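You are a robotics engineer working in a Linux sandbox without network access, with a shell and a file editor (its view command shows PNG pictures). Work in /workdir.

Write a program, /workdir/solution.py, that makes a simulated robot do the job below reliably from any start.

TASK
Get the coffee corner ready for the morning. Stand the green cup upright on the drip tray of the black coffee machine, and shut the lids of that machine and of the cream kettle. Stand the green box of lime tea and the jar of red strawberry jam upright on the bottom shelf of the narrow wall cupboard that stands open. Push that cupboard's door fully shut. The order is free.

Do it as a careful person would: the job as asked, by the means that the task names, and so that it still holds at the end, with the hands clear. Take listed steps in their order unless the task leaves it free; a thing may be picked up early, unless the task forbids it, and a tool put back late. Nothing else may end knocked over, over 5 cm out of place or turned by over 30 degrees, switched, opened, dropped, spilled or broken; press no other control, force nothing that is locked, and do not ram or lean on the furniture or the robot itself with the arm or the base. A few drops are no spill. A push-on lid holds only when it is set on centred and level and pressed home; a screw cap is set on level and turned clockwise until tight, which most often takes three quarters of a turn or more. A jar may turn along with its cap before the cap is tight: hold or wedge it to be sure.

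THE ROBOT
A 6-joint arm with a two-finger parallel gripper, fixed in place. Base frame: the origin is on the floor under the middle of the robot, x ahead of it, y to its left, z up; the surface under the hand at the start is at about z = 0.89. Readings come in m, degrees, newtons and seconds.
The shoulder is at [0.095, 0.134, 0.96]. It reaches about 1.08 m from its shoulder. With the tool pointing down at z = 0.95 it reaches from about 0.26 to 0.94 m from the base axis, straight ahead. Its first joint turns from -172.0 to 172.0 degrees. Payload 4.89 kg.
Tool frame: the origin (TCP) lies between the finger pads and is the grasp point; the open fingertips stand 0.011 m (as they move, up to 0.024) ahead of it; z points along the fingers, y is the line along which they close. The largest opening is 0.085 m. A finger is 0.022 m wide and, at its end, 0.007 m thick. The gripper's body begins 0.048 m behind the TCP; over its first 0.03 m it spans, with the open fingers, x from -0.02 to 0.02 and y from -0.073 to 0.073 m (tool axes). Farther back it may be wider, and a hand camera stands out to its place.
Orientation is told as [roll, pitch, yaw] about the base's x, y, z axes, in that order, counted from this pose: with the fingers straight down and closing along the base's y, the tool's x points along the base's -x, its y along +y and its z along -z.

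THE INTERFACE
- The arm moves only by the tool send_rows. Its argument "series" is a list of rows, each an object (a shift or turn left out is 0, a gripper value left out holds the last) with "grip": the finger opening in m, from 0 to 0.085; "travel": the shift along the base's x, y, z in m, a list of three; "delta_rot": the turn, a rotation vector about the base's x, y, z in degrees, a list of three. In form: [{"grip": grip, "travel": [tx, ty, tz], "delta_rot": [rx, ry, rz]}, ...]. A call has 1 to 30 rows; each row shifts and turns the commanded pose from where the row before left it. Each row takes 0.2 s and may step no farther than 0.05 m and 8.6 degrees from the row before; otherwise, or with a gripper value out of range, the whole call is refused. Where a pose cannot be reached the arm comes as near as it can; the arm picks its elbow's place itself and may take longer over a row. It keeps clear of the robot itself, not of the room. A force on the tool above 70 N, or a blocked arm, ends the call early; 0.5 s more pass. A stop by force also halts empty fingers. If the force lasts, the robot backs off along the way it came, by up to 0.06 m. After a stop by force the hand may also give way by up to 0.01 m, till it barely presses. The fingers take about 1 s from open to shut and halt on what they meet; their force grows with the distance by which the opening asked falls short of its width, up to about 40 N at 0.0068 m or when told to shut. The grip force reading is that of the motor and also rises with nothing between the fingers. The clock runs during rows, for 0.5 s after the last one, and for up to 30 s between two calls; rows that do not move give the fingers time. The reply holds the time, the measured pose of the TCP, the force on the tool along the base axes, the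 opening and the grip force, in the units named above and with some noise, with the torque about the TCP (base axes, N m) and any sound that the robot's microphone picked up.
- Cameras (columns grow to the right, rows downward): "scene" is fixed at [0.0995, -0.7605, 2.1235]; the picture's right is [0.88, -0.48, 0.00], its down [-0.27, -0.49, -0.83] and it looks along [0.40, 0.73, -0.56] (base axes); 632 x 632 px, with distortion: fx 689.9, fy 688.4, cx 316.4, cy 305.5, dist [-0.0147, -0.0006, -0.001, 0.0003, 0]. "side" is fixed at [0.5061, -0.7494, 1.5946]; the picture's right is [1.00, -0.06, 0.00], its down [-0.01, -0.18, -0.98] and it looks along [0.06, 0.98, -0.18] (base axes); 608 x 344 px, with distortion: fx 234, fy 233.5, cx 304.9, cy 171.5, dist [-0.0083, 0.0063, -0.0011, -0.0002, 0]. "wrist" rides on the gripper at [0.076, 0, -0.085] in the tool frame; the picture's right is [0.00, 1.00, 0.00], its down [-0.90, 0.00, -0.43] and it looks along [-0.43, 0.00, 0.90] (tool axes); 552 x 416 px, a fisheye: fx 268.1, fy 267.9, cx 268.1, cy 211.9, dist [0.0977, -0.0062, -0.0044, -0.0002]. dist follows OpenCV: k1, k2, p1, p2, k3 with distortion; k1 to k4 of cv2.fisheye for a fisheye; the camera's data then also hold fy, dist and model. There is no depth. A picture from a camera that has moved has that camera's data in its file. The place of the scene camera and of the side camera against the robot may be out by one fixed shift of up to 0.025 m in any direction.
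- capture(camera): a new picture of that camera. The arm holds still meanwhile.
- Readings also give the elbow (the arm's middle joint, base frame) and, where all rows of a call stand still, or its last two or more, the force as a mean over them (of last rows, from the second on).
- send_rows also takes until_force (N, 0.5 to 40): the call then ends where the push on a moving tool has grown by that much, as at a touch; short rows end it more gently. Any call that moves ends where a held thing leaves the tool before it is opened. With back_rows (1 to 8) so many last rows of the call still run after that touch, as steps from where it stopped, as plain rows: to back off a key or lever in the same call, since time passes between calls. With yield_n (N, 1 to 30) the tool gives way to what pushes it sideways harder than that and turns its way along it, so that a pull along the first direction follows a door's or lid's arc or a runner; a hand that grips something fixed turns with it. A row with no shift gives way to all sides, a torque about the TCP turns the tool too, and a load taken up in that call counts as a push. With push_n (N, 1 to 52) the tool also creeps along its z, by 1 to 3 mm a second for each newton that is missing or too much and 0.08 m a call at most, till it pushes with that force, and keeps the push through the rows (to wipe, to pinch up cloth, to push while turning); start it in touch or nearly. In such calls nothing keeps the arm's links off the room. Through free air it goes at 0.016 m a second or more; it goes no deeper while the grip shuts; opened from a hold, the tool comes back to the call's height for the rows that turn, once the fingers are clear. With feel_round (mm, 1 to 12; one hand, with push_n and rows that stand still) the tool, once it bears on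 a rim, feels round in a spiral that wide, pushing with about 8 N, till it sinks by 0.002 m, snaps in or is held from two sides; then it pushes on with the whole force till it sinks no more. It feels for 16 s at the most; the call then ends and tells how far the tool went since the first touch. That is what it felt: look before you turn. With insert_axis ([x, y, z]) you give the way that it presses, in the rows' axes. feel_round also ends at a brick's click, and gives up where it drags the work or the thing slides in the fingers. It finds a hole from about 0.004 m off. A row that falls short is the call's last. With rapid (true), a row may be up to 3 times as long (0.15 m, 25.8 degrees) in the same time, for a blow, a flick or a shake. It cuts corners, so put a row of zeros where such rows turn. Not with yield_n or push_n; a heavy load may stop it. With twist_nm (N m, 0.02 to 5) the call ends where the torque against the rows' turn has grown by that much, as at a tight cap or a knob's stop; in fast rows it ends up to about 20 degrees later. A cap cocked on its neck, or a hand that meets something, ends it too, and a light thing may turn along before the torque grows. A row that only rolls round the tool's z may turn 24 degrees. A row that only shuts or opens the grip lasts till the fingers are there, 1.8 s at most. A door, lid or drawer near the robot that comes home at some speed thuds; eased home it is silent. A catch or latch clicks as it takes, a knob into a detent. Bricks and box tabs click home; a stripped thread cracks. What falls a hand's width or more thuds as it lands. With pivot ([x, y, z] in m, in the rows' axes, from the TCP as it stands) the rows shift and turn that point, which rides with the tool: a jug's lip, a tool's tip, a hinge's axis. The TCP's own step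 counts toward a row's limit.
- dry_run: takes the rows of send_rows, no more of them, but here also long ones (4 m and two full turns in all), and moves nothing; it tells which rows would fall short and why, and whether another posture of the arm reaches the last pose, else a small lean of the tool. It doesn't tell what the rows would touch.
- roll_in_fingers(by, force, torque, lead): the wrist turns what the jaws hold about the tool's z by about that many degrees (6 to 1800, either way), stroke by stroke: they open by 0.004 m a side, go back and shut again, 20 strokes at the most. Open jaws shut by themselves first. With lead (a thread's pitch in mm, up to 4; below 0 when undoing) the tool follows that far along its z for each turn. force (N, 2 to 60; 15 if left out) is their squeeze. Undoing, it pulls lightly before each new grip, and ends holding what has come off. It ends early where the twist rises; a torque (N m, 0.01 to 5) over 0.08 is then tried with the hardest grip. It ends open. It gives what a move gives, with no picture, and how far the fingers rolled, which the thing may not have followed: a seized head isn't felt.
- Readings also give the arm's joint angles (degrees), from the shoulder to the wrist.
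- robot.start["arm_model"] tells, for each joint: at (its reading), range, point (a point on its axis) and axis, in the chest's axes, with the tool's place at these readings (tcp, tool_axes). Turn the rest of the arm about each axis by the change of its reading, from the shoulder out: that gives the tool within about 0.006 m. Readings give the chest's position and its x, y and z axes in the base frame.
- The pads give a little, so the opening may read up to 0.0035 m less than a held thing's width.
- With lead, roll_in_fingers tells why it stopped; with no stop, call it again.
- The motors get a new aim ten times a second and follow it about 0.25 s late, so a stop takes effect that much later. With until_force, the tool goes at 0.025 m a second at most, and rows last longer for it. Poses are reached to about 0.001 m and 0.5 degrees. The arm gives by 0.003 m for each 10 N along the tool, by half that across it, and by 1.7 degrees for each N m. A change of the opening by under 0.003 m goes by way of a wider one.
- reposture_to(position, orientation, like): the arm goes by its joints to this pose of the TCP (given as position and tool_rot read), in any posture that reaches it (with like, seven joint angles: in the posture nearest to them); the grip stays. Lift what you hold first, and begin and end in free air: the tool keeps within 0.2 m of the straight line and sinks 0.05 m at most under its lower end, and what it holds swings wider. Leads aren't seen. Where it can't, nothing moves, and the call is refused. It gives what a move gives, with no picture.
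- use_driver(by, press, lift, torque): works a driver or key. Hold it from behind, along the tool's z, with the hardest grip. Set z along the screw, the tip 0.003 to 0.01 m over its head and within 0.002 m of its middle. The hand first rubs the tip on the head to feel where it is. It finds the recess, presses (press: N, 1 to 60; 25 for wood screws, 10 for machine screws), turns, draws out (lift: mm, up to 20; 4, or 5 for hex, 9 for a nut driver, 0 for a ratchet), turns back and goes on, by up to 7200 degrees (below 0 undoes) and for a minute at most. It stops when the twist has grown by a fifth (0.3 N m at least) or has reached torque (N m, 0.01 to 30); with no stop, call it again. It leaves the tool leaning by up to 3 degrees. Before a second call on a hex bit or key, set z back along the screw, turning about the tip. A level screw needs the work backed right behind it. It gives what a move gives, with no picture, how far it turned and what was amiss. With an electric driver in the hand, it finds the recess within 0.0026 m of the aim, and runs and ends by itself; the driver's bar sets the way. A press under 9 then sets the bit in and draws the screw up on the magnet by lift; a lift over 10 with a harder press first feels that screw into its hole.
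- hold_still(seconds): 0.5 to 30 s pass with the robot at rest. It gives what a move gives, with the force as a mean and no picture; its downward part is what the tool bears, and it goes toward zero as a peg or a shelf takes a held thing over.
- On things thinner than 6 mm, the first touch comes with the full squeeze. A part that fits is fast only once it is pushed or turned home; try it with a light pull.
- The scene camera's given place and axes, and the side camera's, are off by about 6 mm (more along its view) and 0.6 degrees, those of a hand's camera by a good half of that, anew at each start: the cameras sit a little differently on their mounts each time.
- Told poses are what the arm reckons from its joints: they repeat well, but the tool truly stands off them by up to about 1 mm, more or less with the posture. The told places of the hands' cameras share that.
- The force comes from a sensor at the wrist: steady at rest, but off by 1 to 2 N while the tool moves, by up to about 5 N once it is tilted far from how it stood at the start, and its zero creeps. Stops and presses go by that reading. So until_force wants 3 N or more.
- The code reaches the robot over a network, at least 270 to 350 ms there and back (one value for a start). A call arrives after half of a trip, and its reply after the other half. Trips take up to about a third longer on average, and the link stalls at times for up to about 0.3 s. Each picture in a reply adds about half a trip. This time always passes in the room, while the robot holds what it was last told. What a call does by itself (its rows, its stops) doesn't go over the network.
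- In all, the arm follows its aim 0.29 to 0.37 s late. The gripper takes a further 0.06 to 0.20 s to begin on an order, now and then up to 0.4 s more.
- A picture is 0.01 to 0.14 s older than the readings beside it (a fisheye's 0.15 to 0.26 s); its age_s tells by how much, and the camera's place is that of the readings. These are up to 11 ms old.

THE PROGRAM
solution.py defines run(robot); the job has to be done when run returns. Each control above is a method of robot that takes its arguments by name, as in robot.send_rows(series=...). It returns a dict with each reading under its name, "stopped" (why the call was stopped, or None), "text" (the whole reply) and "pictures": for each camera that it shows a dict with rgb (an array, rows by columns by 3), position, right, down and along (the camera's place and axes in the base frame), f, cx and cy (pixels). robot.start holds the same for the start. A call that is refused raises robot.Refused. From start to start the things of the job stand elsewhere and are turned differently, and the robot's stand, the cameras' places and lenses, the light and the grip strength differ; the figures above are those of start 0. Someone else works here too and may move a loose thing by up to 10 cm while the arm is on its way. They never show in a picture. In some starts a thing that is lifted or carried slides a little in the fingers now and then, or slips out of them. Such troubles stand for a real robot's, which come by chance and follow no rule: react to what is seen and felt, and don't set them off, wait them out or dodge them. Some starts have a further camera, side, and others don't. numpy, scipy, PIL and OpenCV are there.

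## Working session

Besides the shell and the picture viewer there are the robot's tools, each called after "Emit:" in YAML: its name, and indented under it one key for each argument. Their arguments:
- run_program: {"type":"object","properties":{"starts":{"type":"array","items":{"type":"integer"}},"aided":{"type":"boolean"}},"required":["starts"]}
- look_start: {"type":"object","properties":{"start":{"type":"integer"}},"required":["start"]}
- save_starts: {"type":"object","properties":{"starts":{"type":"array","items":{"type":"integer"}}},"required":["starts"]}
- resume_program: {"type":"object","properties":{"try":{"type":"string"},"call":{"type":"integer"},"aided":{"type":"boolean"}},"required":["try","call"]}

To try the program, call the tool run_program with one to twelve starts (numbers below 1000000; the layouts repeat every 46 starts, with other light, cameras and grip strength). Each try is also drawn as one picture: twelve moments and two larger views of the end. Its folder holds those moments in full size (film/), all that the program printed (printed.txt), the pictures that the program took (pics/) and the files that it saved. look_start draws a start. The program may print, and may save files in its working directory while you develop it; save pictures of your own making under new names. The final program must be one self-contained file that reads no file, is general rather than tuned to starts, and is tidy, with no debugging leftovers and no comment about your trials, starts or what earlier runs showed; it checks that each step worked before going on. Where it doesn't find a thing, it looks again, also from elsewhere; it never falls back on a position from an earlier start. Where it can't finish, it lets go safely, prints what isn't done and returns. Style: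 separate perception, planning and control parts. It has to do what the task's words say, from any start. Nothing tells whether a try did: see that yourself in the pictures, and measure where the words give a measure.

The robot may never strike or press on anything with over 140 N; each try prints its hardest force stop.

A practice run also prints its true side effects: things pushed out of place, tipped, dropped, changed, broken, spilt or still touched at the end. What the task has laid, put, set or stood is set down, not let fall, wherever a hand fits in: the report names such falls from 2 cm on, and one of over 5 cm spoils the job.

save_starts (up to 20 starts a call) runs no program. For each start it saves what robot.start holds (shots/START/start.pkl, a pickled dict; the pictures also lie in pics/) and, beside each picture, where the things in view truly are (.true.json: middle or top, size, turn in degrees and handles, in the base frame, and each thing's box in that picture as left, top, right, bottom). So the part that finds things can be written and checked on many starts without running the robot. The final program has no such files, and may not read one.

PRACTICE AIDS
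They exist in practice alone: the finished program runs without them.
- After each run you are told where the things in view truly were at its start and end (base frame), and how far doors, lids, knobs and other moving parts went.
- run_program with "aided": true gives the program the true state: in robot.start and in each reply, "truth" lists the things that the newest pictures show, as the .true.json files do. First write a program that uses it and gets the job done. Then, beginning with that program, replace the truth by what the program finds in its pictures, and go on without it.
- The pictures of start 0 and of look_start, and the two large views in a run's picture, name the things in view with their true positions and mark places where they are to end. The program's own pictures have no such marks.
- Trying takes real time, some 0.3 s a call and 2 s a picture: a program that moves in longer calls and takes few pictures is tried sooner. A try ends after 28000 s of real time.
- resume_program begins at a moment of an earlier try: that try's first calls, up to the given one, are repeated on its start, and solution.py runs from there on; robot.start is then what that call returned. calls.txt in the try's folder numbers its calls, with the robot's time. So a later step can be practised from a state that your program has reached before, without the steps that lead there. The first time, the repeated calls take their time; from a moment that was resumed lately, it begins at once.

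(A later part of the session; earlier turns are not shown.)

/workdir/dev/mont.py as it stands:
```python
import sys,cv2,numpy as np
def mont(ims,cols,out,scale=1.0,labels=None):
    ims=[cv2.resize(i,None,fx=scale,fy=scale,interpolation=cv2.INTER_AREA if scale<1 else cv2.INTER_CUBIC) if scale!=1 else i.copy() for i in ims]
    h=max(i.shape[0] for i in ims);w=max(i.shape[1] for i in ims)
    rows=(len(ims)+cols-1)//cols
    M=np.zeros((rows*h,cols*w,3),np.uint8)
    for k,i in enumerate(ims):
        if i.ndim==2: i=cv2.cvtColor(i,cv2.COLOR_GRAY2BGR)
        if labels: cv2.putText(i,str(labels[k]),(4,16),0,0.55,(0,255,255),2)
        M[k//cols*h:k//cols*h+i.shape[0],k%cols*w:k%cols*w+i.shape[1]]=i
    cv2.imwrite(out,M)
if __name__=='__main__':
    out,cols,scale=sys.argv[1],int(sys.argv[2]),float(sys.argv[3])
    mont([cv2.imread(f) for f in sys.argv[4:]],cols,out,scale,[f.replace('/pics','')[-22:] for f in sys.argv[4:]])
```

View /workdir/view/a.png

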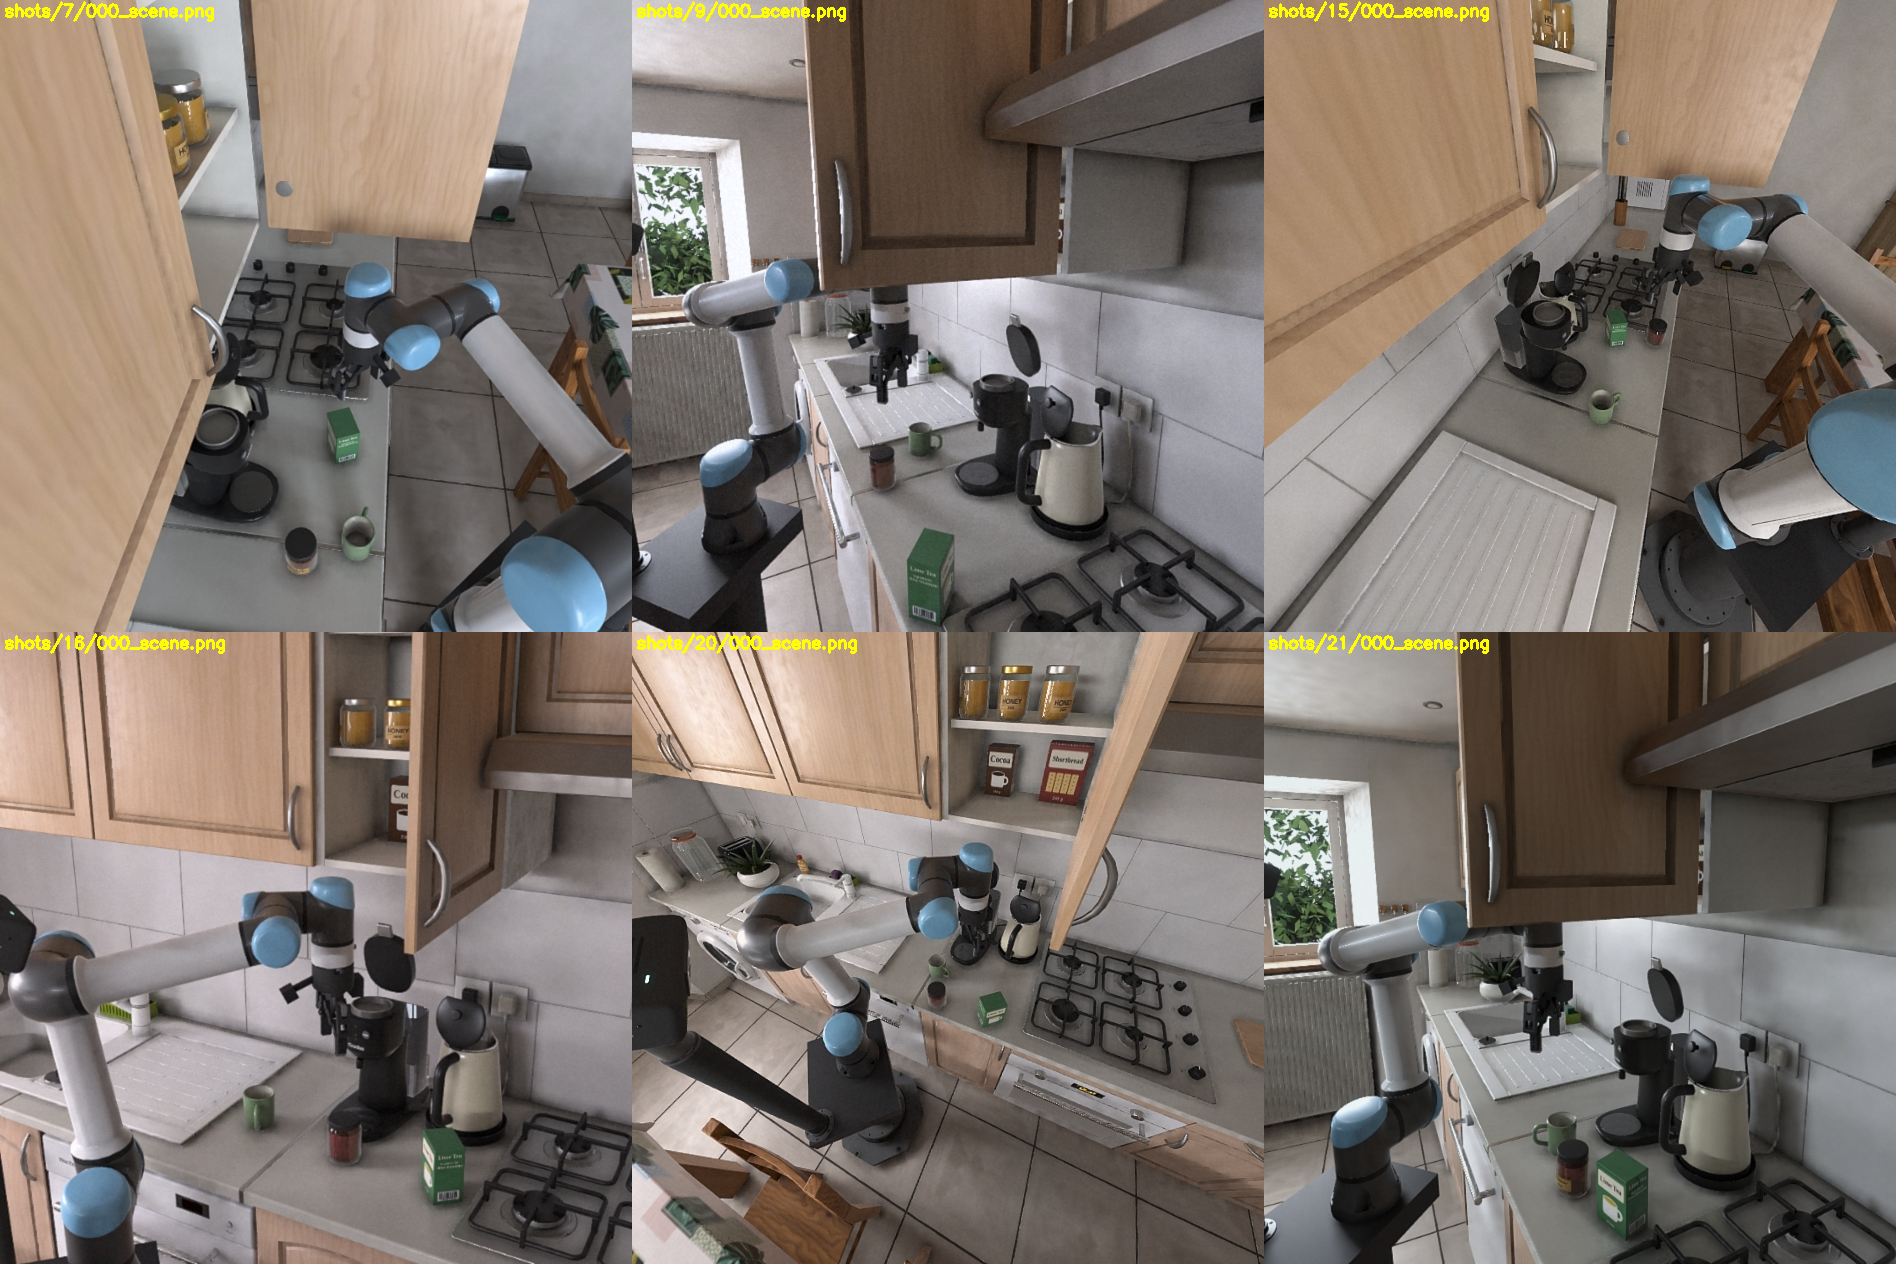

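View /workdir/view/b.png

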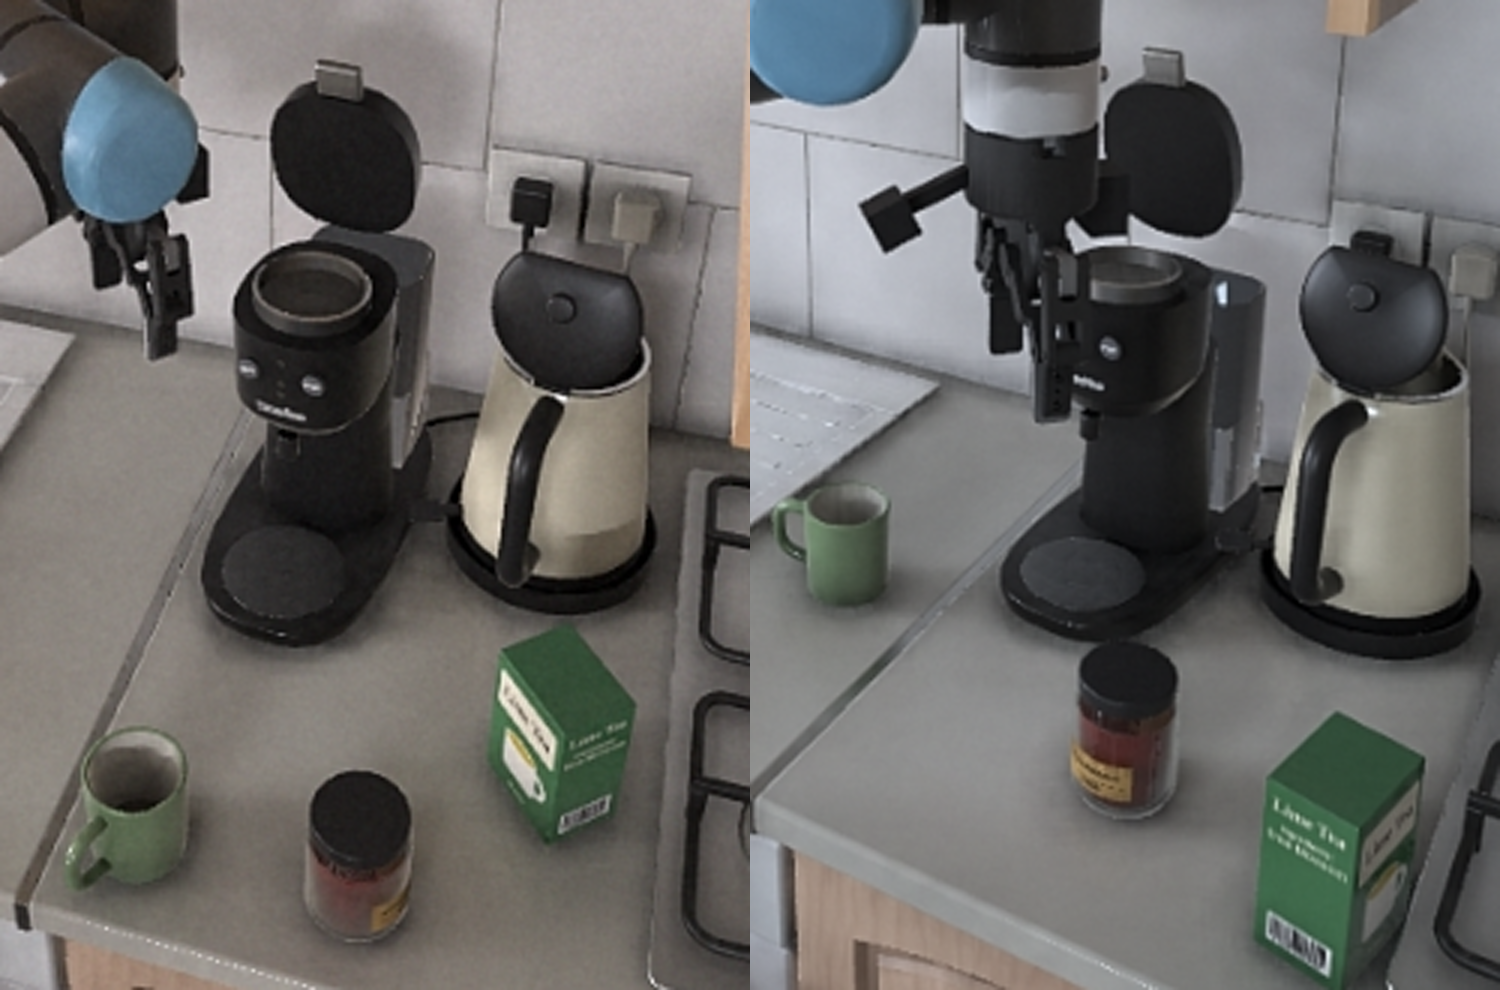

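```bash
cd /workdir; cat > dev/kin0.py <<'E'
import numpy as np, time, pickle
from scipy.spatial.transform import Rotation as Rot
Z=np.array([0,0,1.])
R0=np.diag([-1.,1,-1])
def rz(a): return Rot.from_euler('z',a,degrees=True).as_matrix()
def toolR(az,pitch,roll=0):
    "az: heading of fingers; pitch below horizontal; roll 0 = camera below/behind"
    return rz(az)@Rot.from_euler('y',pitch-90,degrees=True).as_matrix()@R0@rz(roll)
def readR(r): return Rot.from_euler('xyz',r['tool_rot'],degrees=True).as_matrix()@R0
B=np.array([0.06,0,0.96])
def fk(q):
    q1,q2,q3,q4,q5,q6=np.radians(q)
    u=np.array([np.cos(q1),np.sin(q1),0]);n=np.array([-np.sin(q1),np.cos(q1),0])
    e=B+0.425*(u*np.sin(q2)+Z*np.cos(q2))
    w=e+0.392*(u*np.sin(q2+q3)+Z*np.cos(q2+q3))
    ph=q2+q3-q4
    d=u*np.cos(ph)-Z*np.sin(ph); m=-u*np.sin(ph)-Z*np.cos(ph)
    c=w+0.134*n+0.1*d
    z=n*np.cos(q5)+m*np.sin(q5)
    x0=-d;y0=np.cross(z,x0)
    x=x0*np.cos(q6)+y0*np.sin(q6)
    return c+0.242*z,np.c_[x,np.cross(z,x),z],(e,w,c)
def ik(p,R,flip=1):
    z=R[:,2];c=p-0.242*z-B
    r=np.hypot(c[0],c[1]);q1=np.arctan2(c[1],c[0])-np.arcsin(0.134/r)
    u=np.array([np.cos(q1),np.sin(q1),0]);n=np.array([-np.sin(q1),np.cos(q1),0])
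    q5=flip*np.arccos(z@n);m=(z-n*np.cos(q5))/np.sin(q5)
    ph=np.arctan2(-m@u,-m[2]);d=u*np.cos(ph)-Z*np.sin(ph)
    w=c-0.1*d;a,b=w@u,w[2]
    q3=np.arccos((a*a+b*b-0.425**2-0.392**2)/(2*0.425*0.392))
    q2=np.arctan2(a,b)-np.arctan2(0.392*np.sin(q3),0.425+0.392*np.cos(q3))
    x0=-d;y0=np.cross(z,x0);q6=np.arctan2(R[:,0]@y0,R[:,0]@x0)
    q=np.degrees([q1,q2,q3,q2+q3-ph,q5,q6]);q[3]=(q[3]+76)%360-76
    return q
E
cat > dev/ex1.py <<'E'
O=np.array([0.826,0.051,0]);A=-45
def K(p): return O+rz(A)@np.array(p)
VIEWS=[((-0.33,-0.20,1.20),60,80,0),((-0.30,-0.15,1.20),80,60,0),((-0.30,-0.10,1.10),84,45,0),((-0.30,-0.10,1.22),84,40,0),
((-0.45,-0.05,1.20),45,45,0),((-0.48,0.08,1.20),5,45,0),((-0.48,0.08,1.10),5,35,0),((-0.48,0.0,1.25),20,35,0),((-0.33,-0.15,1.25),60,40,0),
((-0.16,-0.08,1.18),70,45,0),((-0.30,-0.15,1.30),70,40,0),((-0.28,-0.15,1.50),75,25,0),((-0.22,-0.08,1.62),85,25,0),((-0.22,-0.08,1.72),85,40,0),((-0.30,-0.15,1.60),40,25,0),
((-0.25,-0.45,1.50),20,15,0),((-0.12,-0.6,1.40),0,30,0),((-0.12,-0.6,1.35),0,90,0),((-0.12,-0.6,1.35),40,90,0),((-0.12,-0.6,1.35),-50,90,0),((-0.12,-0.6,1.35),130,90,0)]
def run(robot):
    r=robot.start;log=[]
    def go(p,R,r,**kw):
        p0=np.array(r['position']);Ra=readR(r)
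        v=Rot.from_matrix(R@Ra.T).as_rotvec(degrees=True)
        n=int(max(np.linalg.norm(p-p0)/0.04,np.linalg.norm(v)/8))+1
        t=time.time()
        r=robot.send_rows(series=[dict(travel=list((p-p0)/n),delta_rot=list(v/n),**kw)]*n)
        print(n,round(time.time()-t,2),r['text'],list(r['pictures']) if 'pictures' in r else None,ik(p,R).round(1),p)
        return r
    for k,(p,az,pi,ro) in enumerate(VIEWS):
        r=go(K(p),toolR(az+A,pi,ro),r)
        t=time.time()
        c=robot.capture(camera='wrist');log.append(dict(c))
        print('cap',time.time()-t,list(c))
        if k>=16: log.append(dict(robot.capture(camera='scene')))
    r=go(K(p),toolR(az+A,pi,ro),r,grip=0.0)
    log.append(dict(robot.capture(camera='scene')))
    log.append(dict(robot.capture(camera='wrist')))
    for l in log: l['pictures']={k:dict(v) for k,v in l['pictures'].items()}
    pickle.dump(log,open('log.pkl','wb'))
E
cat dev/kin0.py dev/ex1.py > solution.py; python3 - <<'E'
from solution import *
np.set_printoptions(precision=3,suppress=True,linewidth=200)
print(fk([-14.62, -8.73, 85.23, 76.52, 90.0, -14.61]))
for p,az,pi,ro in VIEWS:
    q=ik(K(p),toolR(az+A,pi,ro));P,R,pts=fk(q)
    print(p,q.round(0),np.abs(P-K(p)).max().round(4),[rz(-A)@(x-O) for x in pts])
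E
```

```text
(array([0.497, 0.024, 1.23 ]), array([[-1.,  0.,  0.],
       [ 0.,  1., -0.],
       [-0., -0., -1.]]), (array([-0.002,  0.016,  1.38 ]), array([ 0.366, -0.08 ,  1.472]), array([0.497, 0.024, 1.472])))
(-0.33, -0.2, 1.2) [ -0. -19. 100.  91.  87. -15.] 0.0 [array([-0.602, -0.673,  1.363]), array([-0.327, -0.401,  1.422]), array([-0.351, -0.236,  1.438])]
(-0.3, -0.15, 1.2) [ -8. -21. 109. 111.  70. -39.] 0.0 [array([-0.625, -0.669,  1.358]), array([-0.313, -0.432,  1.371]), array([-0.321, -0.269,  1.41 ])]
(-0.3, -0.1, 1.1) [ -8. -15. 128. 148.  59. -37.] 0.0 [array([-0.592, -0.642,  1.371]), array([-0.304, -0.427,  1.215]), array([-0.318, -0.27 ,  1.271])]
(-0.3, -0.1, 1.22) [-10. -20. 117. 134.  55. -37.] 0.0 [array([-0.627, -0.662,  1.358]), array([-0.307, -0.439,  1.314]), array([-0.319, -0.284,  1.376])]
(-0.45, -0.05, 1.2) [ 35. -10. 110. 140. 114.  26.] 0.0 [array([-0.518, -0.65 ,  1.379]), array([-0.452, -0.27 ,  1.308]), array([-0.571, -0.171,  1.371])]
(-0.48, 0.08, 1.2) [ 46.  21.  68.  93. 135.  84.] 0.0 [array([-0.508, -0.424,  1.356]), array([-0.515, -0.032,  1.364]), array([-0.65 ,  0.065,  1.371])]
(-0.48, 0.08, 1.1) [ 48.  24.  83. 109. 145.  87.] 0.0 [array([-0.516, -0.404,  1.348]), array([-0.538, -0.029,  1.235]), array([-0.677,  0.063,  1.239])]
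(-0.48, 0.0, 1.25) [ 48.   5.  90. 118. 142.  62.] 0.0 [array([-0.507, -0.543,  1.384]), array([-0.528, -0.153,  1.35 ]), array([-0.666, -0.068,  1.389])]
(-0.33, -0.15, 1.25) [ -1. -30. 120. 139.  78. -10.] 0.0 [array([-0.658, -0.725,  1.328]), array([-0.377, -0.452,  1.33 ]), array([-0.423, -0.311,  1.406])]
(-0.16, -0.08, 1.18) [-13.  -5. 109. 142.  64. -29.] 0.0 [array([-0.537, -0.597,  1.383]), array([-0.214, -0.396,  1.289]), array([-0.219, -0.241,  1.351])]
(-0.3, -0.15, 1.3) [-12. -29. 111. 126.  63. -26.] 0.0 [array([-0.675, -0.689,  1.333]), array([-0.35 , -0.476,  1.386]), array([-0.363, -0.324,  1.456])]
(-0.28, -0.15, 1.5) [-22. -24.  88. 116.  44. -29.] 0.0 [array([-0.665, -0.644,  1.348]), array([-0.341, -0.509,  1.523]), array([-0.337, -0.362,  1.602])]
(-0.22, -0.08, 1.62) [-19.   1.  47.  96.  39. -35.] 0.0 [array([-0.502, -0.576,  1.385]), array([-0.241, -0.448,  1.648]), array([-0.239, -0.298,  1.722])]
(-0.22, -0.08, 1.72) [-15.  nan  nan  nan  51. -42.] nan [array([nan, nan, nan]), array([nan, nan, nan]), array([nan, nan, nan])]
(-0.3, -0.15, 1.6) [ 10. -13.  66. 117. 104.   6.] 0.0 [array([-0.562, -0.658,  1.374]), array([-0.383, -0.404,  1.612]), array([-0.468, -0.291,  1.702])]
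(-0.25, -0.45, 1.5) [nan nan nan nan nan nan] nan [array([nan, nan, nan]), array([nan, nan, nan]), array([nan, nan, nan])]
(-0.12, -0.6, 1.4) [-101.  -45.  106.  105.   44.  -37.] 0.0 [array([-0.672, -0.329,  1.262]), array([-0.481, -0.614,  1.452]), array([-0.33 , -0.6  ,  1.521])]
(-0.12, -0.6, 1.35) [-69.  -9.  66.  57.  90. -24.] 0.0 [array([-0.567, -0.551,  1.38 ]), array([-0.265, -0.683,  1.592]), array([-0.12 , -0.6  ,  1.592])]
(-0.12, -0.6, 1.35) [-69.  -9.  66.  57.  90. -64.] 0.0 [array([-0.567, -0.551,  1.38 ]), array([-0.265, -0.683,  1.592]), array([-0.12 , -0.6  ,  1.592])]
(-0.12, -0.6, 1.35) [-69.  -9.  66.  57.  90.  26.] 0.0 [array([-0.567, -0.551,  1.38 ]), array([-0.265, -0.683,  1.592]), array([-0.12 , -0.6  ,  1.592])]
(-0.12, -0.6, 1.35) [ -69.   -9.   66.   57.   90. -154.] 0.0 [array([-0.567, -0.551,  1.38 ]), array([-0.265, -0.683,  1.592]), array([-0.12 , -0.6  ,  1.592])]/workdir/solution.py:30: RuntimeWarning: invalid value encountered in arccos
  q3=np.arccos((a*a+b*b-0.425**2-0.392**2)/(2*0.425*0.392))
/workdir/solution.py:25: RuntimeWarning: invalid value encountered in arcsin
  r=np.hypot(c[0],c[1]);q1=np.arctan2(c[1],c[0])-np.arcsin(0.134/r)
```

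```bash
cd /workdir; python3 - <<'E'
s=open('dev/ex1.py').read()
s=s.replace("((-0.22,-0.08,1.72),85,40,0),((-0.30,-0.15,1.60),40,25,0),","((-0.28,-0.12,1.68),70,40,0),((-0.30,-0.15,1.60),30,25,0),")
s=s.replace("((-0.25,-0.45,1.50),20,15,0),((-0.12,-0.6,1.40),0,30,0),","((-0.32,-0.22,1.35),30,60,0),((-0.25,-0.45,1.35),20,90,0),((-0.22,-0.6,1.35),0,90,0),")
s=s.replace("k>=16","k>=18").replace("((-0.12,-0.6,1.35),-50,90,0),","((-0.12,-0.6,1.35),-50,90,0),((-0.12,-0.6,1.35),70,90,0),")
open('dev/ex1.py','w').write(s)
E
cat dev/kin0.py dev/ex1.py > solution.py; python3 - <<'E'
from solution import *
np.set_printoptions(precision=3,suppress=True,linewidth=200)
for p,az,pi,ro in VIEWS[12:]:
    q=ik(K(p),toolR(az+A,pi,ro));P,R,pts=fk(q)
    print(p,q.round(0),np.abs(P-K(p)).max().round(4),[rz(-A)@(x-O) for x in pts])
E
```

```text
(-0.22, -0.08, 1.62) [-19.   1.  47.  96.  39. -35.] 0.0 [array([-0.502, -0.576,  1.385]), array([-0.241, -0.448,  1.648]), array([-0.239, -0.298,  1.722])]
(-0.28, -0.12, 1.68) [ -9.  nan  nan  nan  65. -23.] nan [array([nan, nan, nan]), array([nan, nan, nan]), array([nan, nan, nan])]
(-0.3, -0.15, 1.6) [ 17. -10.  63. 114. 119.  15.] 0.0 [array([-0.539, -0.642,  1.379]), array([-0.394, -0.365,  1.615]), array([-0.49 , -0.26 ,  1.702])]
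(-0.32, -0.22, 1.35) [  4. -23.  89.  94.  99.  17.] 0.0 [array([-0.616, -0.704,  1.35 ]), array([-0.381, -0.435,  1.512]), array([-0.425, -0.28 ,  1.56 ])]
(-0.25, -0.45, 1.35) [-46. -22.  75.  53.  90. -21.] 0.0 [array([-0.665, -0.574,  1.354]), array([-0.353, -0.581,  1.592]), array([-0.25 , -0.45 ,  1.592])]
(-0.22, -0.6, 1.35) [-77. -22.  75.  53.  90. -32.] 0.0 [array([-0.64 , -0.493,  1.354]), array([-0.376, -0.66 ,  1.592]), array([-0.22 , -0.6  ,  1.592])]
(-0.12, -0.6, 1.35) [-69.  -9.  66.  57.  90. -24.] 0.0 [array([-0.567, -0.551,  1.38 ]), array([-0.265, -0.683,  1.592]), array([-0.12 , -0.6  ,  1.592])]
(-0.12, -0.6, 1.35) [-69.  -9.  66.  57.  90. -64.] 0.0 [array([-0.567, -0.551,  1.38 ]), array([-0.265, -0.683,  1.592]), array([-0.12 , -0.6  ,  1.592])]
(-0.12, -0.6, 1.35) [-69.  -9.  66.  57.  90.  26.] 0.0 [array([-0.567, -0.551,  1.38 ]), array([-0.265, -0.683,  1.592]), array([-0.12 , -0.6  ,  1.592])]
(-0.12, -0.6, 1.35) [-69.  -9.  66.  57.  90. -94.] 0.0 [array([-0.567, -0.551,  1.38 ]), array([-0.265, -0.683,  1.592]), array([-0.12 , -0.6  ,  1.592])]
(-0.12, -0.6, 1.35) [ -69.   -9.   66.   57.   90. -154.] 0.0 [array([-0.567, -0.551,  1.38 ]), array([-0.265, -0.683,  1.592]), array([-0.12 , -0.6  ,  1.592])]
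/workdir/solution.py:30: RuntimeWarning: invalid value encountered in arccos
  q3=np.arccos((a*a+b*b-0.425**2-0.392**2)/(2*0.425*0.392))
```

Emit:
run_program:
  starts: [1]
  aided: true

```text
start 1: the program ran to its end; ended at 66 s after 54 calls; force stops 0; side effects: none; picture: runs/003_start1/film.png
truly, at the start (base frame, m): coffee brewer lid middle [0.731, 0.361, 1.251], turned to 75.0 degrees (shut 0.0, open 80.0); kettle lid middle [0.826, 0.195, 1.161], turned to 75.0 degrees (shut 0.0, open 82.0); jam jar middle [0.584, 0.064, 0.937], turned -59.0 degrees; narrow wall cupboard bottom shelf top [0.812, 0.317, 1.497], turned -45.0 degrees; lime tea box middle [0.663, -0.081, 0.95], turned -148.0 degrees; coffee cup middle [0.429, 0.354, 0.929], turned 142.0 degrees; coffee brewer cup tray top [0.63, 0.28, 0.912], turned -51.0 degrees; narrow wall cupboard door middle [0.679, -0.083, 1.828], turned to 90.0 degrees (shut 0.0, open 95.0); coffee brewer cup button middle [0.636, 0.251, 1.13], slid to -0.0 (shut 0.0, open 0.002); coffee brewer power button middle [0.603, 0.292, 1.13], slid to -0.0 (shut 0.0, open 0.002); coffee brewer middle [0.701, 0.338, 1.031], turned -51.0 degrees
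truly, at the end (base frame, m): coffee brewer lid middle [0.731, 0.361, 1.251], turned to 75.0 degrees (shut 0.0, open 80.0); kettle lid middle [0.826, 0.195, 1.161], turned to 75.0 degrees (shut 0.0, open 82.0); jam jar middle [0.584, 0.064, 0.937], turned -59.0 degrees; narrow wall cupboard bottom shelf top [0.812, 0.317, 1.497], turned -45.0 degrees; lime tea box middle [0.663, -0.081, 0.95], turned -148.0 degrees; coffee cup middle [0.429, 0.354, 0.929], turned 142.0 degrees; coffee brewer cup tray top [0.63, 0.28, 0.912], turned -51.0 degrees; narrow wall cupboard door middle [0.679, -0.083, 1.828], turned to 90.0 degrees (shut 0.0, open 95.0)
truly, parts that move: coffee brewer lid turns from 0 (shut) to 80 (open) degrees: 75 at the start, 75 to 75 on the way, 75 at the end; kettle lid turns from 0 (shut) to 82 (open) degrees: 75 at the start, 75 to 75 on the way, 75 at the end; narrow wall cupboard door turns from 0 (shut) to 95 (open) degrees: 90 at the start, 90 to 90 on the way, 90 at the end; coffee brewer cup button slides from 0 (shut) to 2 (open) mm: -0 at the start, -0 to -0 on the way, -0 at the end; coffee brewer power button slides from 0 (shut) to 2 (open) mm: -0 at the start, -0 to -0 on the way, -0 at the end; kettle switch turns from 0 (shut) to 14 (open) degrees: 0 at the start, 0 to 0 on the way, 0 at the end; dishwasher start button slides from 0 (shut) to 2 (open) mm: -0 at the start, -0 to -0 on the way, -0 at the end
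 of: [230.0, -110.0]
chest position: [-0.0, 0.0002, 0.96]
chest axes: [[1.0, 0.0, 0.0], [0.0, 1.0, 0.0], [0.0, 0.0, 1.0]] [] [-68.6  -9.1  66.3  57.2  90.  -63.6] [ 0.31688312 -0.28841125  1.35      ]
cap 2.0655176639556885 ['stopped', 'text', 'taken', 'truth', 'pictures']
12 4.45 clock: 53.0
position: [0.3167, -0.2881, 1.3498]
tool_rot: [0.1, -0.1, -95.2]
wrist_force: [-0.4, 0.0, 0.1]
moment: [0.0, -0.04, -0.01]
opening: 0.0852
grip_force: 0.0
joint angles: [-68.7, -9.2, 0.0, 66.5, 57.3, 90.0, 26.6]
elbow: [0.0419, 0.066, 1.3792]
joints allow a turn about the tool's z of: [140.0, -200.0]
chest position: [-0.0, 0.0002, 0.96]
chest axes: [[1.0, 0.0, 0.0], [0.0, 1.0, 0.0], [0.0, 0.0, 1.0]] [] [-68.6  -9.1  66.3  57.2  90.   26.4] [ 0.31688312 -0.28841125  1.35      ]
cap 2.4537131786346436 ['stopped', 'text', 'taken', 'truth', 'pictures']
16 5.0 clock: 58.2
position: [0.3169, -0.2884, 1.3497]
tool_rot: [0.0, -0.1, 25.0]
wrist_force: [-0.2, -0.6, 0.3]
moment: [0.09, -0.01, 0.0]
opening: 0.0852
grip_force: 0.0
joint angles: [-68.7, -9.1, 0.0, 66.3, 57.2, 89.9, -93.7]
elbow: [0.0419, 0.0651, 1.38]
joints allow a turn about the tool's z of: [260.0, -80.0]
chest position: [-0.0, 0.0002, 0.96]
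chest axes: [[1.0, 0.0, 0.0], [0.0, 1.0, 0.0], [0.0, 0.0, 1.0]] [] [-68.6  -9.1  66.3  57.2  90.  -93.6] [ 0.31688312 -0.28841125  1.35      ]
cap 1.9325170516967773 ['stopped', 'text', 'taken', 'truth', 'pictures']
8 3.01 clock: 61.8
position: [0.3169, -0.2881, 1.35]
tool_rot: [-0.1, 0.2, 85.0]
wrist_force: [-0.1, 0.0, -0.2]
moment: [0.0, -0.02, 0.0]
opening: 0.0852
grip_force: 0.0
joint angles: [-68.6, -9.3, 0.0, 66.5, 57.4, 90.0, -153.6]
elbow: [0.0422, 0.0661, 1.3791]
joints allow a turn about the tool's z of: [320.0, -20.0]
chest position: [-0.0, 0.0002, 0.96]
chest axes: [[1.0, 0.0, 0.0], [0.0, 1.0, 0.0], [0.0, 0.0, 1.0]] [] [ -68.6   -9.1   66.3   57.2   90.  -153.6] [ 0.31688312 -0.28841125  1.35      ]
cap 2.090744733810425 ['stopped', 'text', 'taken', 'truth', 'pictures']
1 2.19 clock: 64.7
position: [0.3165, -0.289, 1.3499]
tool_rot: [-0.1, 0.2, 85.0]
wrist_force: [-0.2, 0.2, 0.0]
moment: [-0.04, -0.03, 0.0]
opening: 0.0
grip_force: 21.9
joint angles: [-68.7, -9.2, 0.0, 66.4, 57.4, 90.0, -153.7]
elbow: [0.042, 0.0659, 1.38]
joints allow a turn about the tool's z of: [320.0, -20.0]
chest position: [-0.0, 0.0002, 0.96]
chest axes: [[1.0, 0.0, 0.0], [0.0, 1.0, 0.0], [0.0, 0.0, 1.0]] [] [ -68.6   -9.1   66.3   57.2   90.  -153.6] [ 0.31688312 -0.28841125  1.35      ]
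```

```bash
cd /workdir; ls runs/003_start1 runs/003_start1/pics | head -90 | tr '\n' ' '; head -c 600 runs/003_start1/calls.txt; grep -v -E '^(chest p|elbow|opening|grip_f|joints allow|moment|cap|wrist_f)' runs/003_start1/printed.txt | sed 's/chest axes: \[\[1.0, 0.0, 0.0\], \[0.0, 1.0, 0.0\], \[0.0, 0.0, 1.0\]\]//' | sed -n 55,80p; python3 dev/mont.py view/a.png 3 1 $(ls runs/003_start1/pics/*wrist.png | sed -n 2,10p); python3 dev/mont.py view/b.png 3 1 $(ls runs/003_start1/pics/*wrist.png | sed -n 11,19p)
```

```text
runs/003_start1: calls.txt film film.png log.pkl pics printed.txt solution.py  runs/003_start1/pics: 000_scene.json 000_scene.png 000_side.json 000_side.png 000_wrist.json 000_wrist.png 002_wrist.json 002_wrist.png 004_wrist.json 004_wrist.png 007_wrist.json 007_wrist.png 009_wrist.json 009_wrist.png 011_wrist.json 011_wrist.png 014_wrist.json 014_wrist.png 016_wrist.json 016_wrist.png 018_wrist.json 018_wrist.png 021_wrist.json 021_wrist.png 023_wrist.json 023_wrist.png 026_wrist.json 026_wrist.png 028_wrist.json 028_wrist.png 031_wrist.json 031_wrist.png 033_wrist.json 033_wrist.png 036_wrist.json 036_wrist.png 038_wrist.json 038_wrist.png 041_wrist.json 041_wrist.png 043_wrist.json 043_wrist.png 045_wrist.json 045_wrist.png 046_scene.json 046_scene.png 048_wrist.json 048_wrist.png 049_scene.json 049_scene.png 051_wrist.json 051_wrist.png 052_scene.json 052_scene.png 054_wrist.json 054_wrist.png 055_scene.json 055_scene.png 057_wrist.json 057_wrist.png 058_scene.json 058_scene.png 060_scene.json 060_scene.png 061_wrist.json 061_wrist.png 1 1.5 s send_rows
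2 1.8 s capture
3 3.8 s send_rows
4 4.1 s capture
5 5.9 s send_rows
6 6.2 s capture
7 7.9 s send_rows
8 8.3 s capture
9 10.4 s send_rows
10 10.8 s capture
11 13.1 s send_rows
12 13.5 s capture
13 15.2 s send_rows
14 15.5 s capture
15 17.8 s send_rows
16 18.1 s capture
17 20.4 s send_rows
18 20.7 s capture
19 22.9 s send_rows
20 23.3 s capture
21 25.4 s send_rows
22 25.7 s capture
23 28.1 s send_rows
24 28.4 s capture
25 30.5 s send_rows
26 30.8 s capture
27 32.8 s send_rows
28 33.1 s capture
29 35.5 s send_rows
30 35.8 s capture
31 38.3 s send_rows
32 38.6 s capture
33 41.2 s [] [-11.7 -28.5 110.7 125.9  62.7 -25.6] [0.50780195 0.15706602 1.3       ]
6 2.72 clock: 28.1
position: [0.5218, 0.1423, 1.5002]
tool_rot: [-0.8, -64.7, 30.9]
joint angles: [-22.3, -23.9, 0.0, 87.2, 115.7, 44.3, -29.3]
 [] [-22.3 -24.   87.6 116.3  44.2 -28.7] [0.52194408 0.14292388 1.5       ]
4 2.84 clock: 30.5
position: [0.6143, 0.1504, 1.6186]
tool_rot: [-0.1, -65.1, 39.9]
joint angles: [-18.9, 0.4, 0.0, 47.8, 96.3, 39.2, -34.8]
chest axes: [[1.0, 0.0, -0.0001], [0.0, 1.0, 0.0], [0.0001, 0.0, 1.0]] [] [-19.    0.6  47.3  95.7  39.  -35.1] [0.61386797 0.14999495 1.62      ]
solution.py:30: RuntimeWarning: invalid value encountered in arccos
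  q3=np.arccos((a*a+b*b-0.425**2-0.392**2)/(2*0.425*0.392))
3 2.42 clock: 32.8
position: [0.5568, 0.1613, 1.6686]
tool_rot: [1.1, -53.3, 27.1]
joint angles: [-11.8, 14.3, 0.0, 5.0, 65.1, 58.8, -26.0]
out of reach, approached as far as the arm can: row 3 (row 3: joint 3 at its end (1 is at the shoulder); short by 0.019 m and 4.0 degrees)
 [] [ -9.    nan   nan   nan  64.6 -23.4] [0.54315729 0.16413708 1.68      ]
6 3.55 clock: 35.5
position: [0.5071, 0.1569, 1.601]
tool_rot: [-0.4, -65.1, -14.6]
joint angles: [17.3, -9.8, 0.0, 62.7, 114.1, 119.0, 14.7]
chest axes: [[1.0, 0.0, 0.0], [0.0, 1.0, -0.0001], [0.0, 0.0001, 1.0]] [] [ 17.3  -9.8  62.8 114.1 119.   15. ] [0.50780195 0.15706602 1.6       ]
7 2.81 clock: 38.3
position: [0.4442, 0.122, 1.3485]
```

View /workdir/view/a.png

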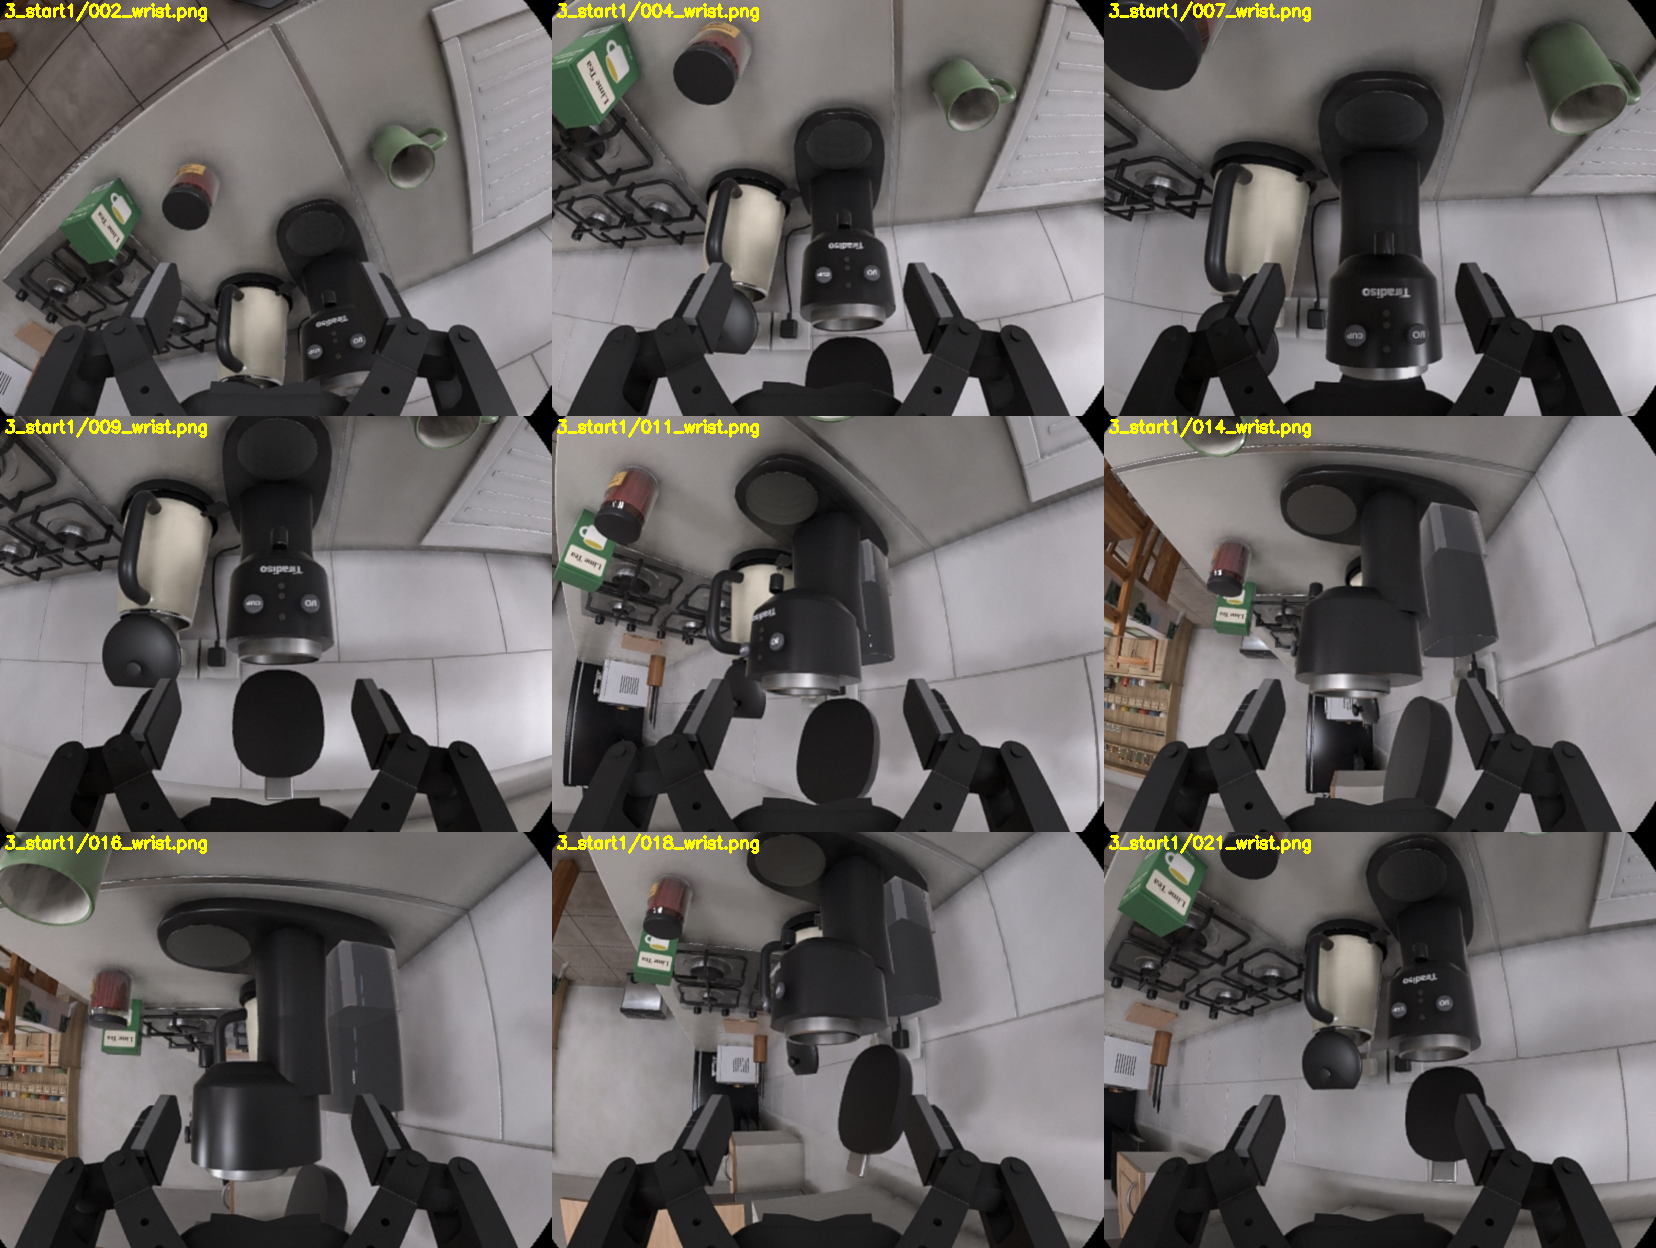

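View /workdir/view/b.png

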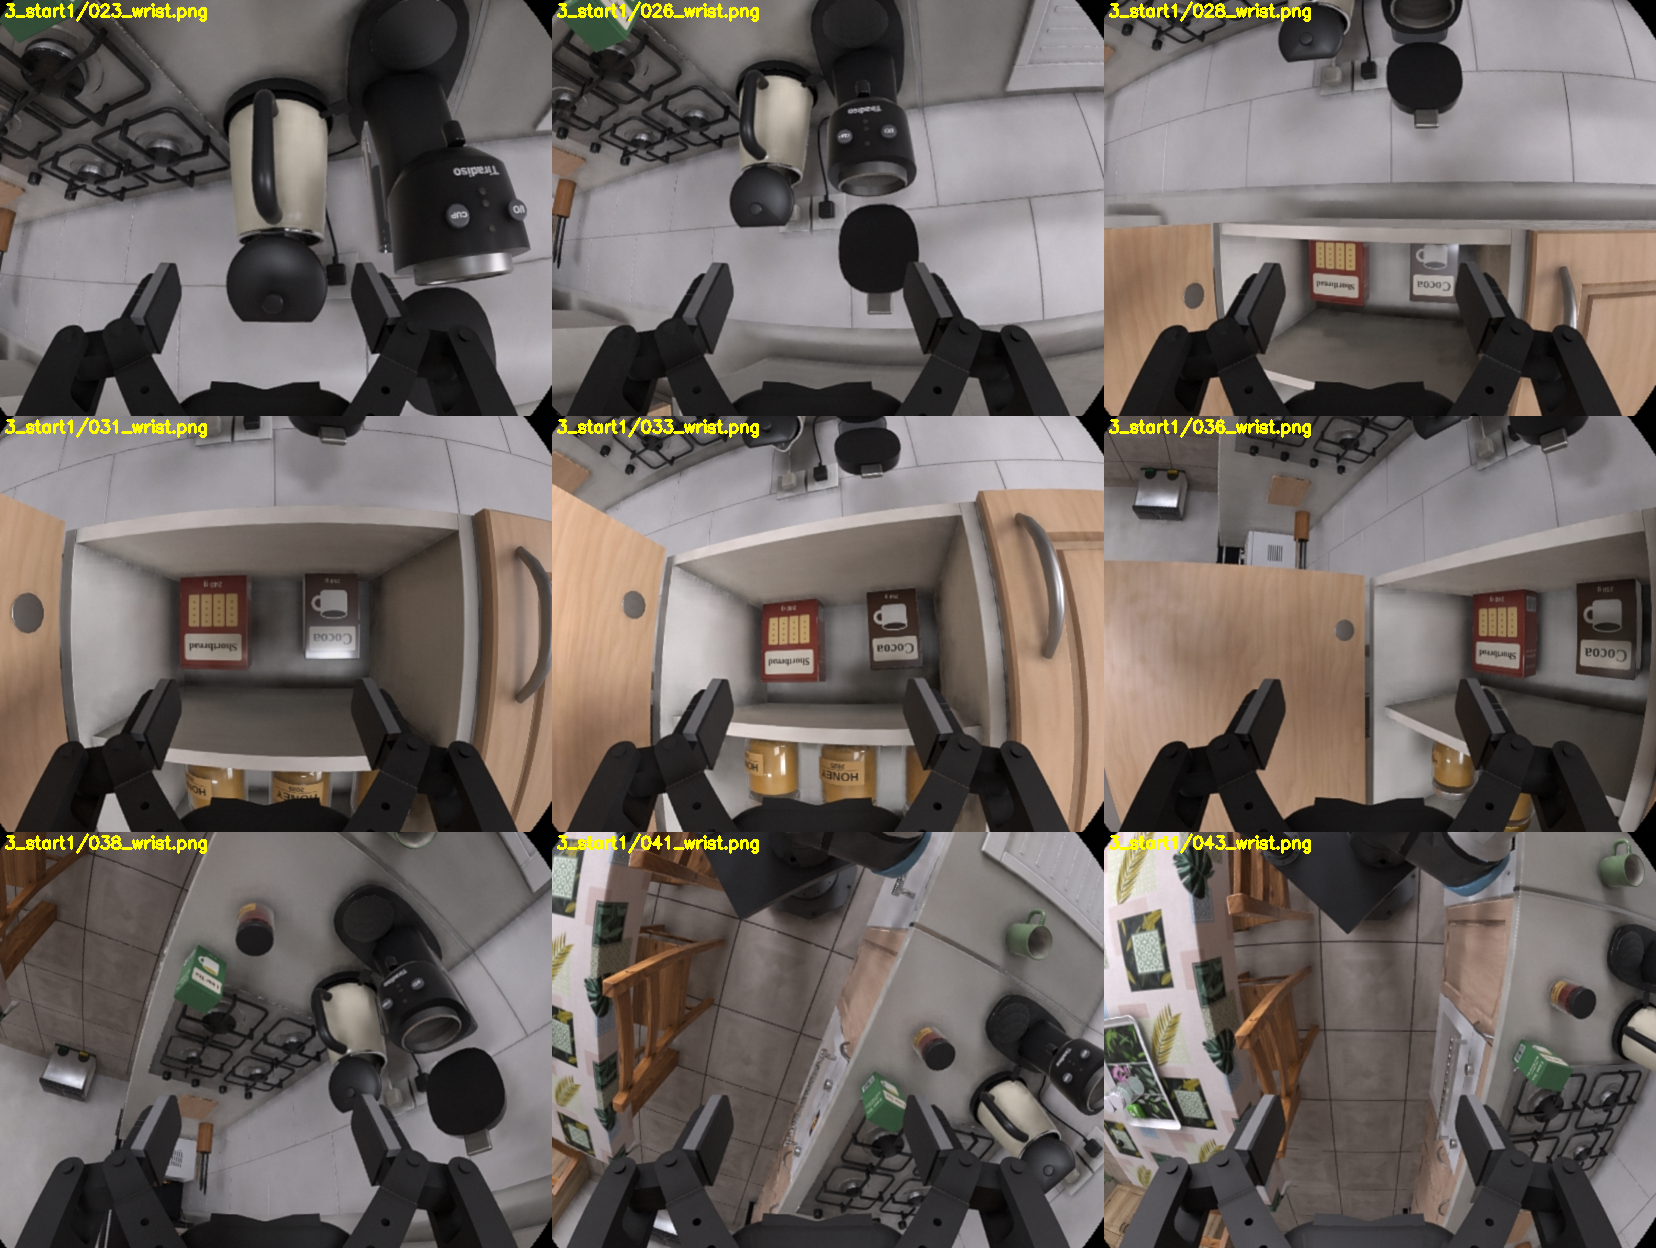

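```bash
cd /workdir; python3 dev/mont.py view/a.png 3 1 $(ls runs/003_start1/pics/*scene.png | sed -n 2,10p)
```

```text
(no output)
```

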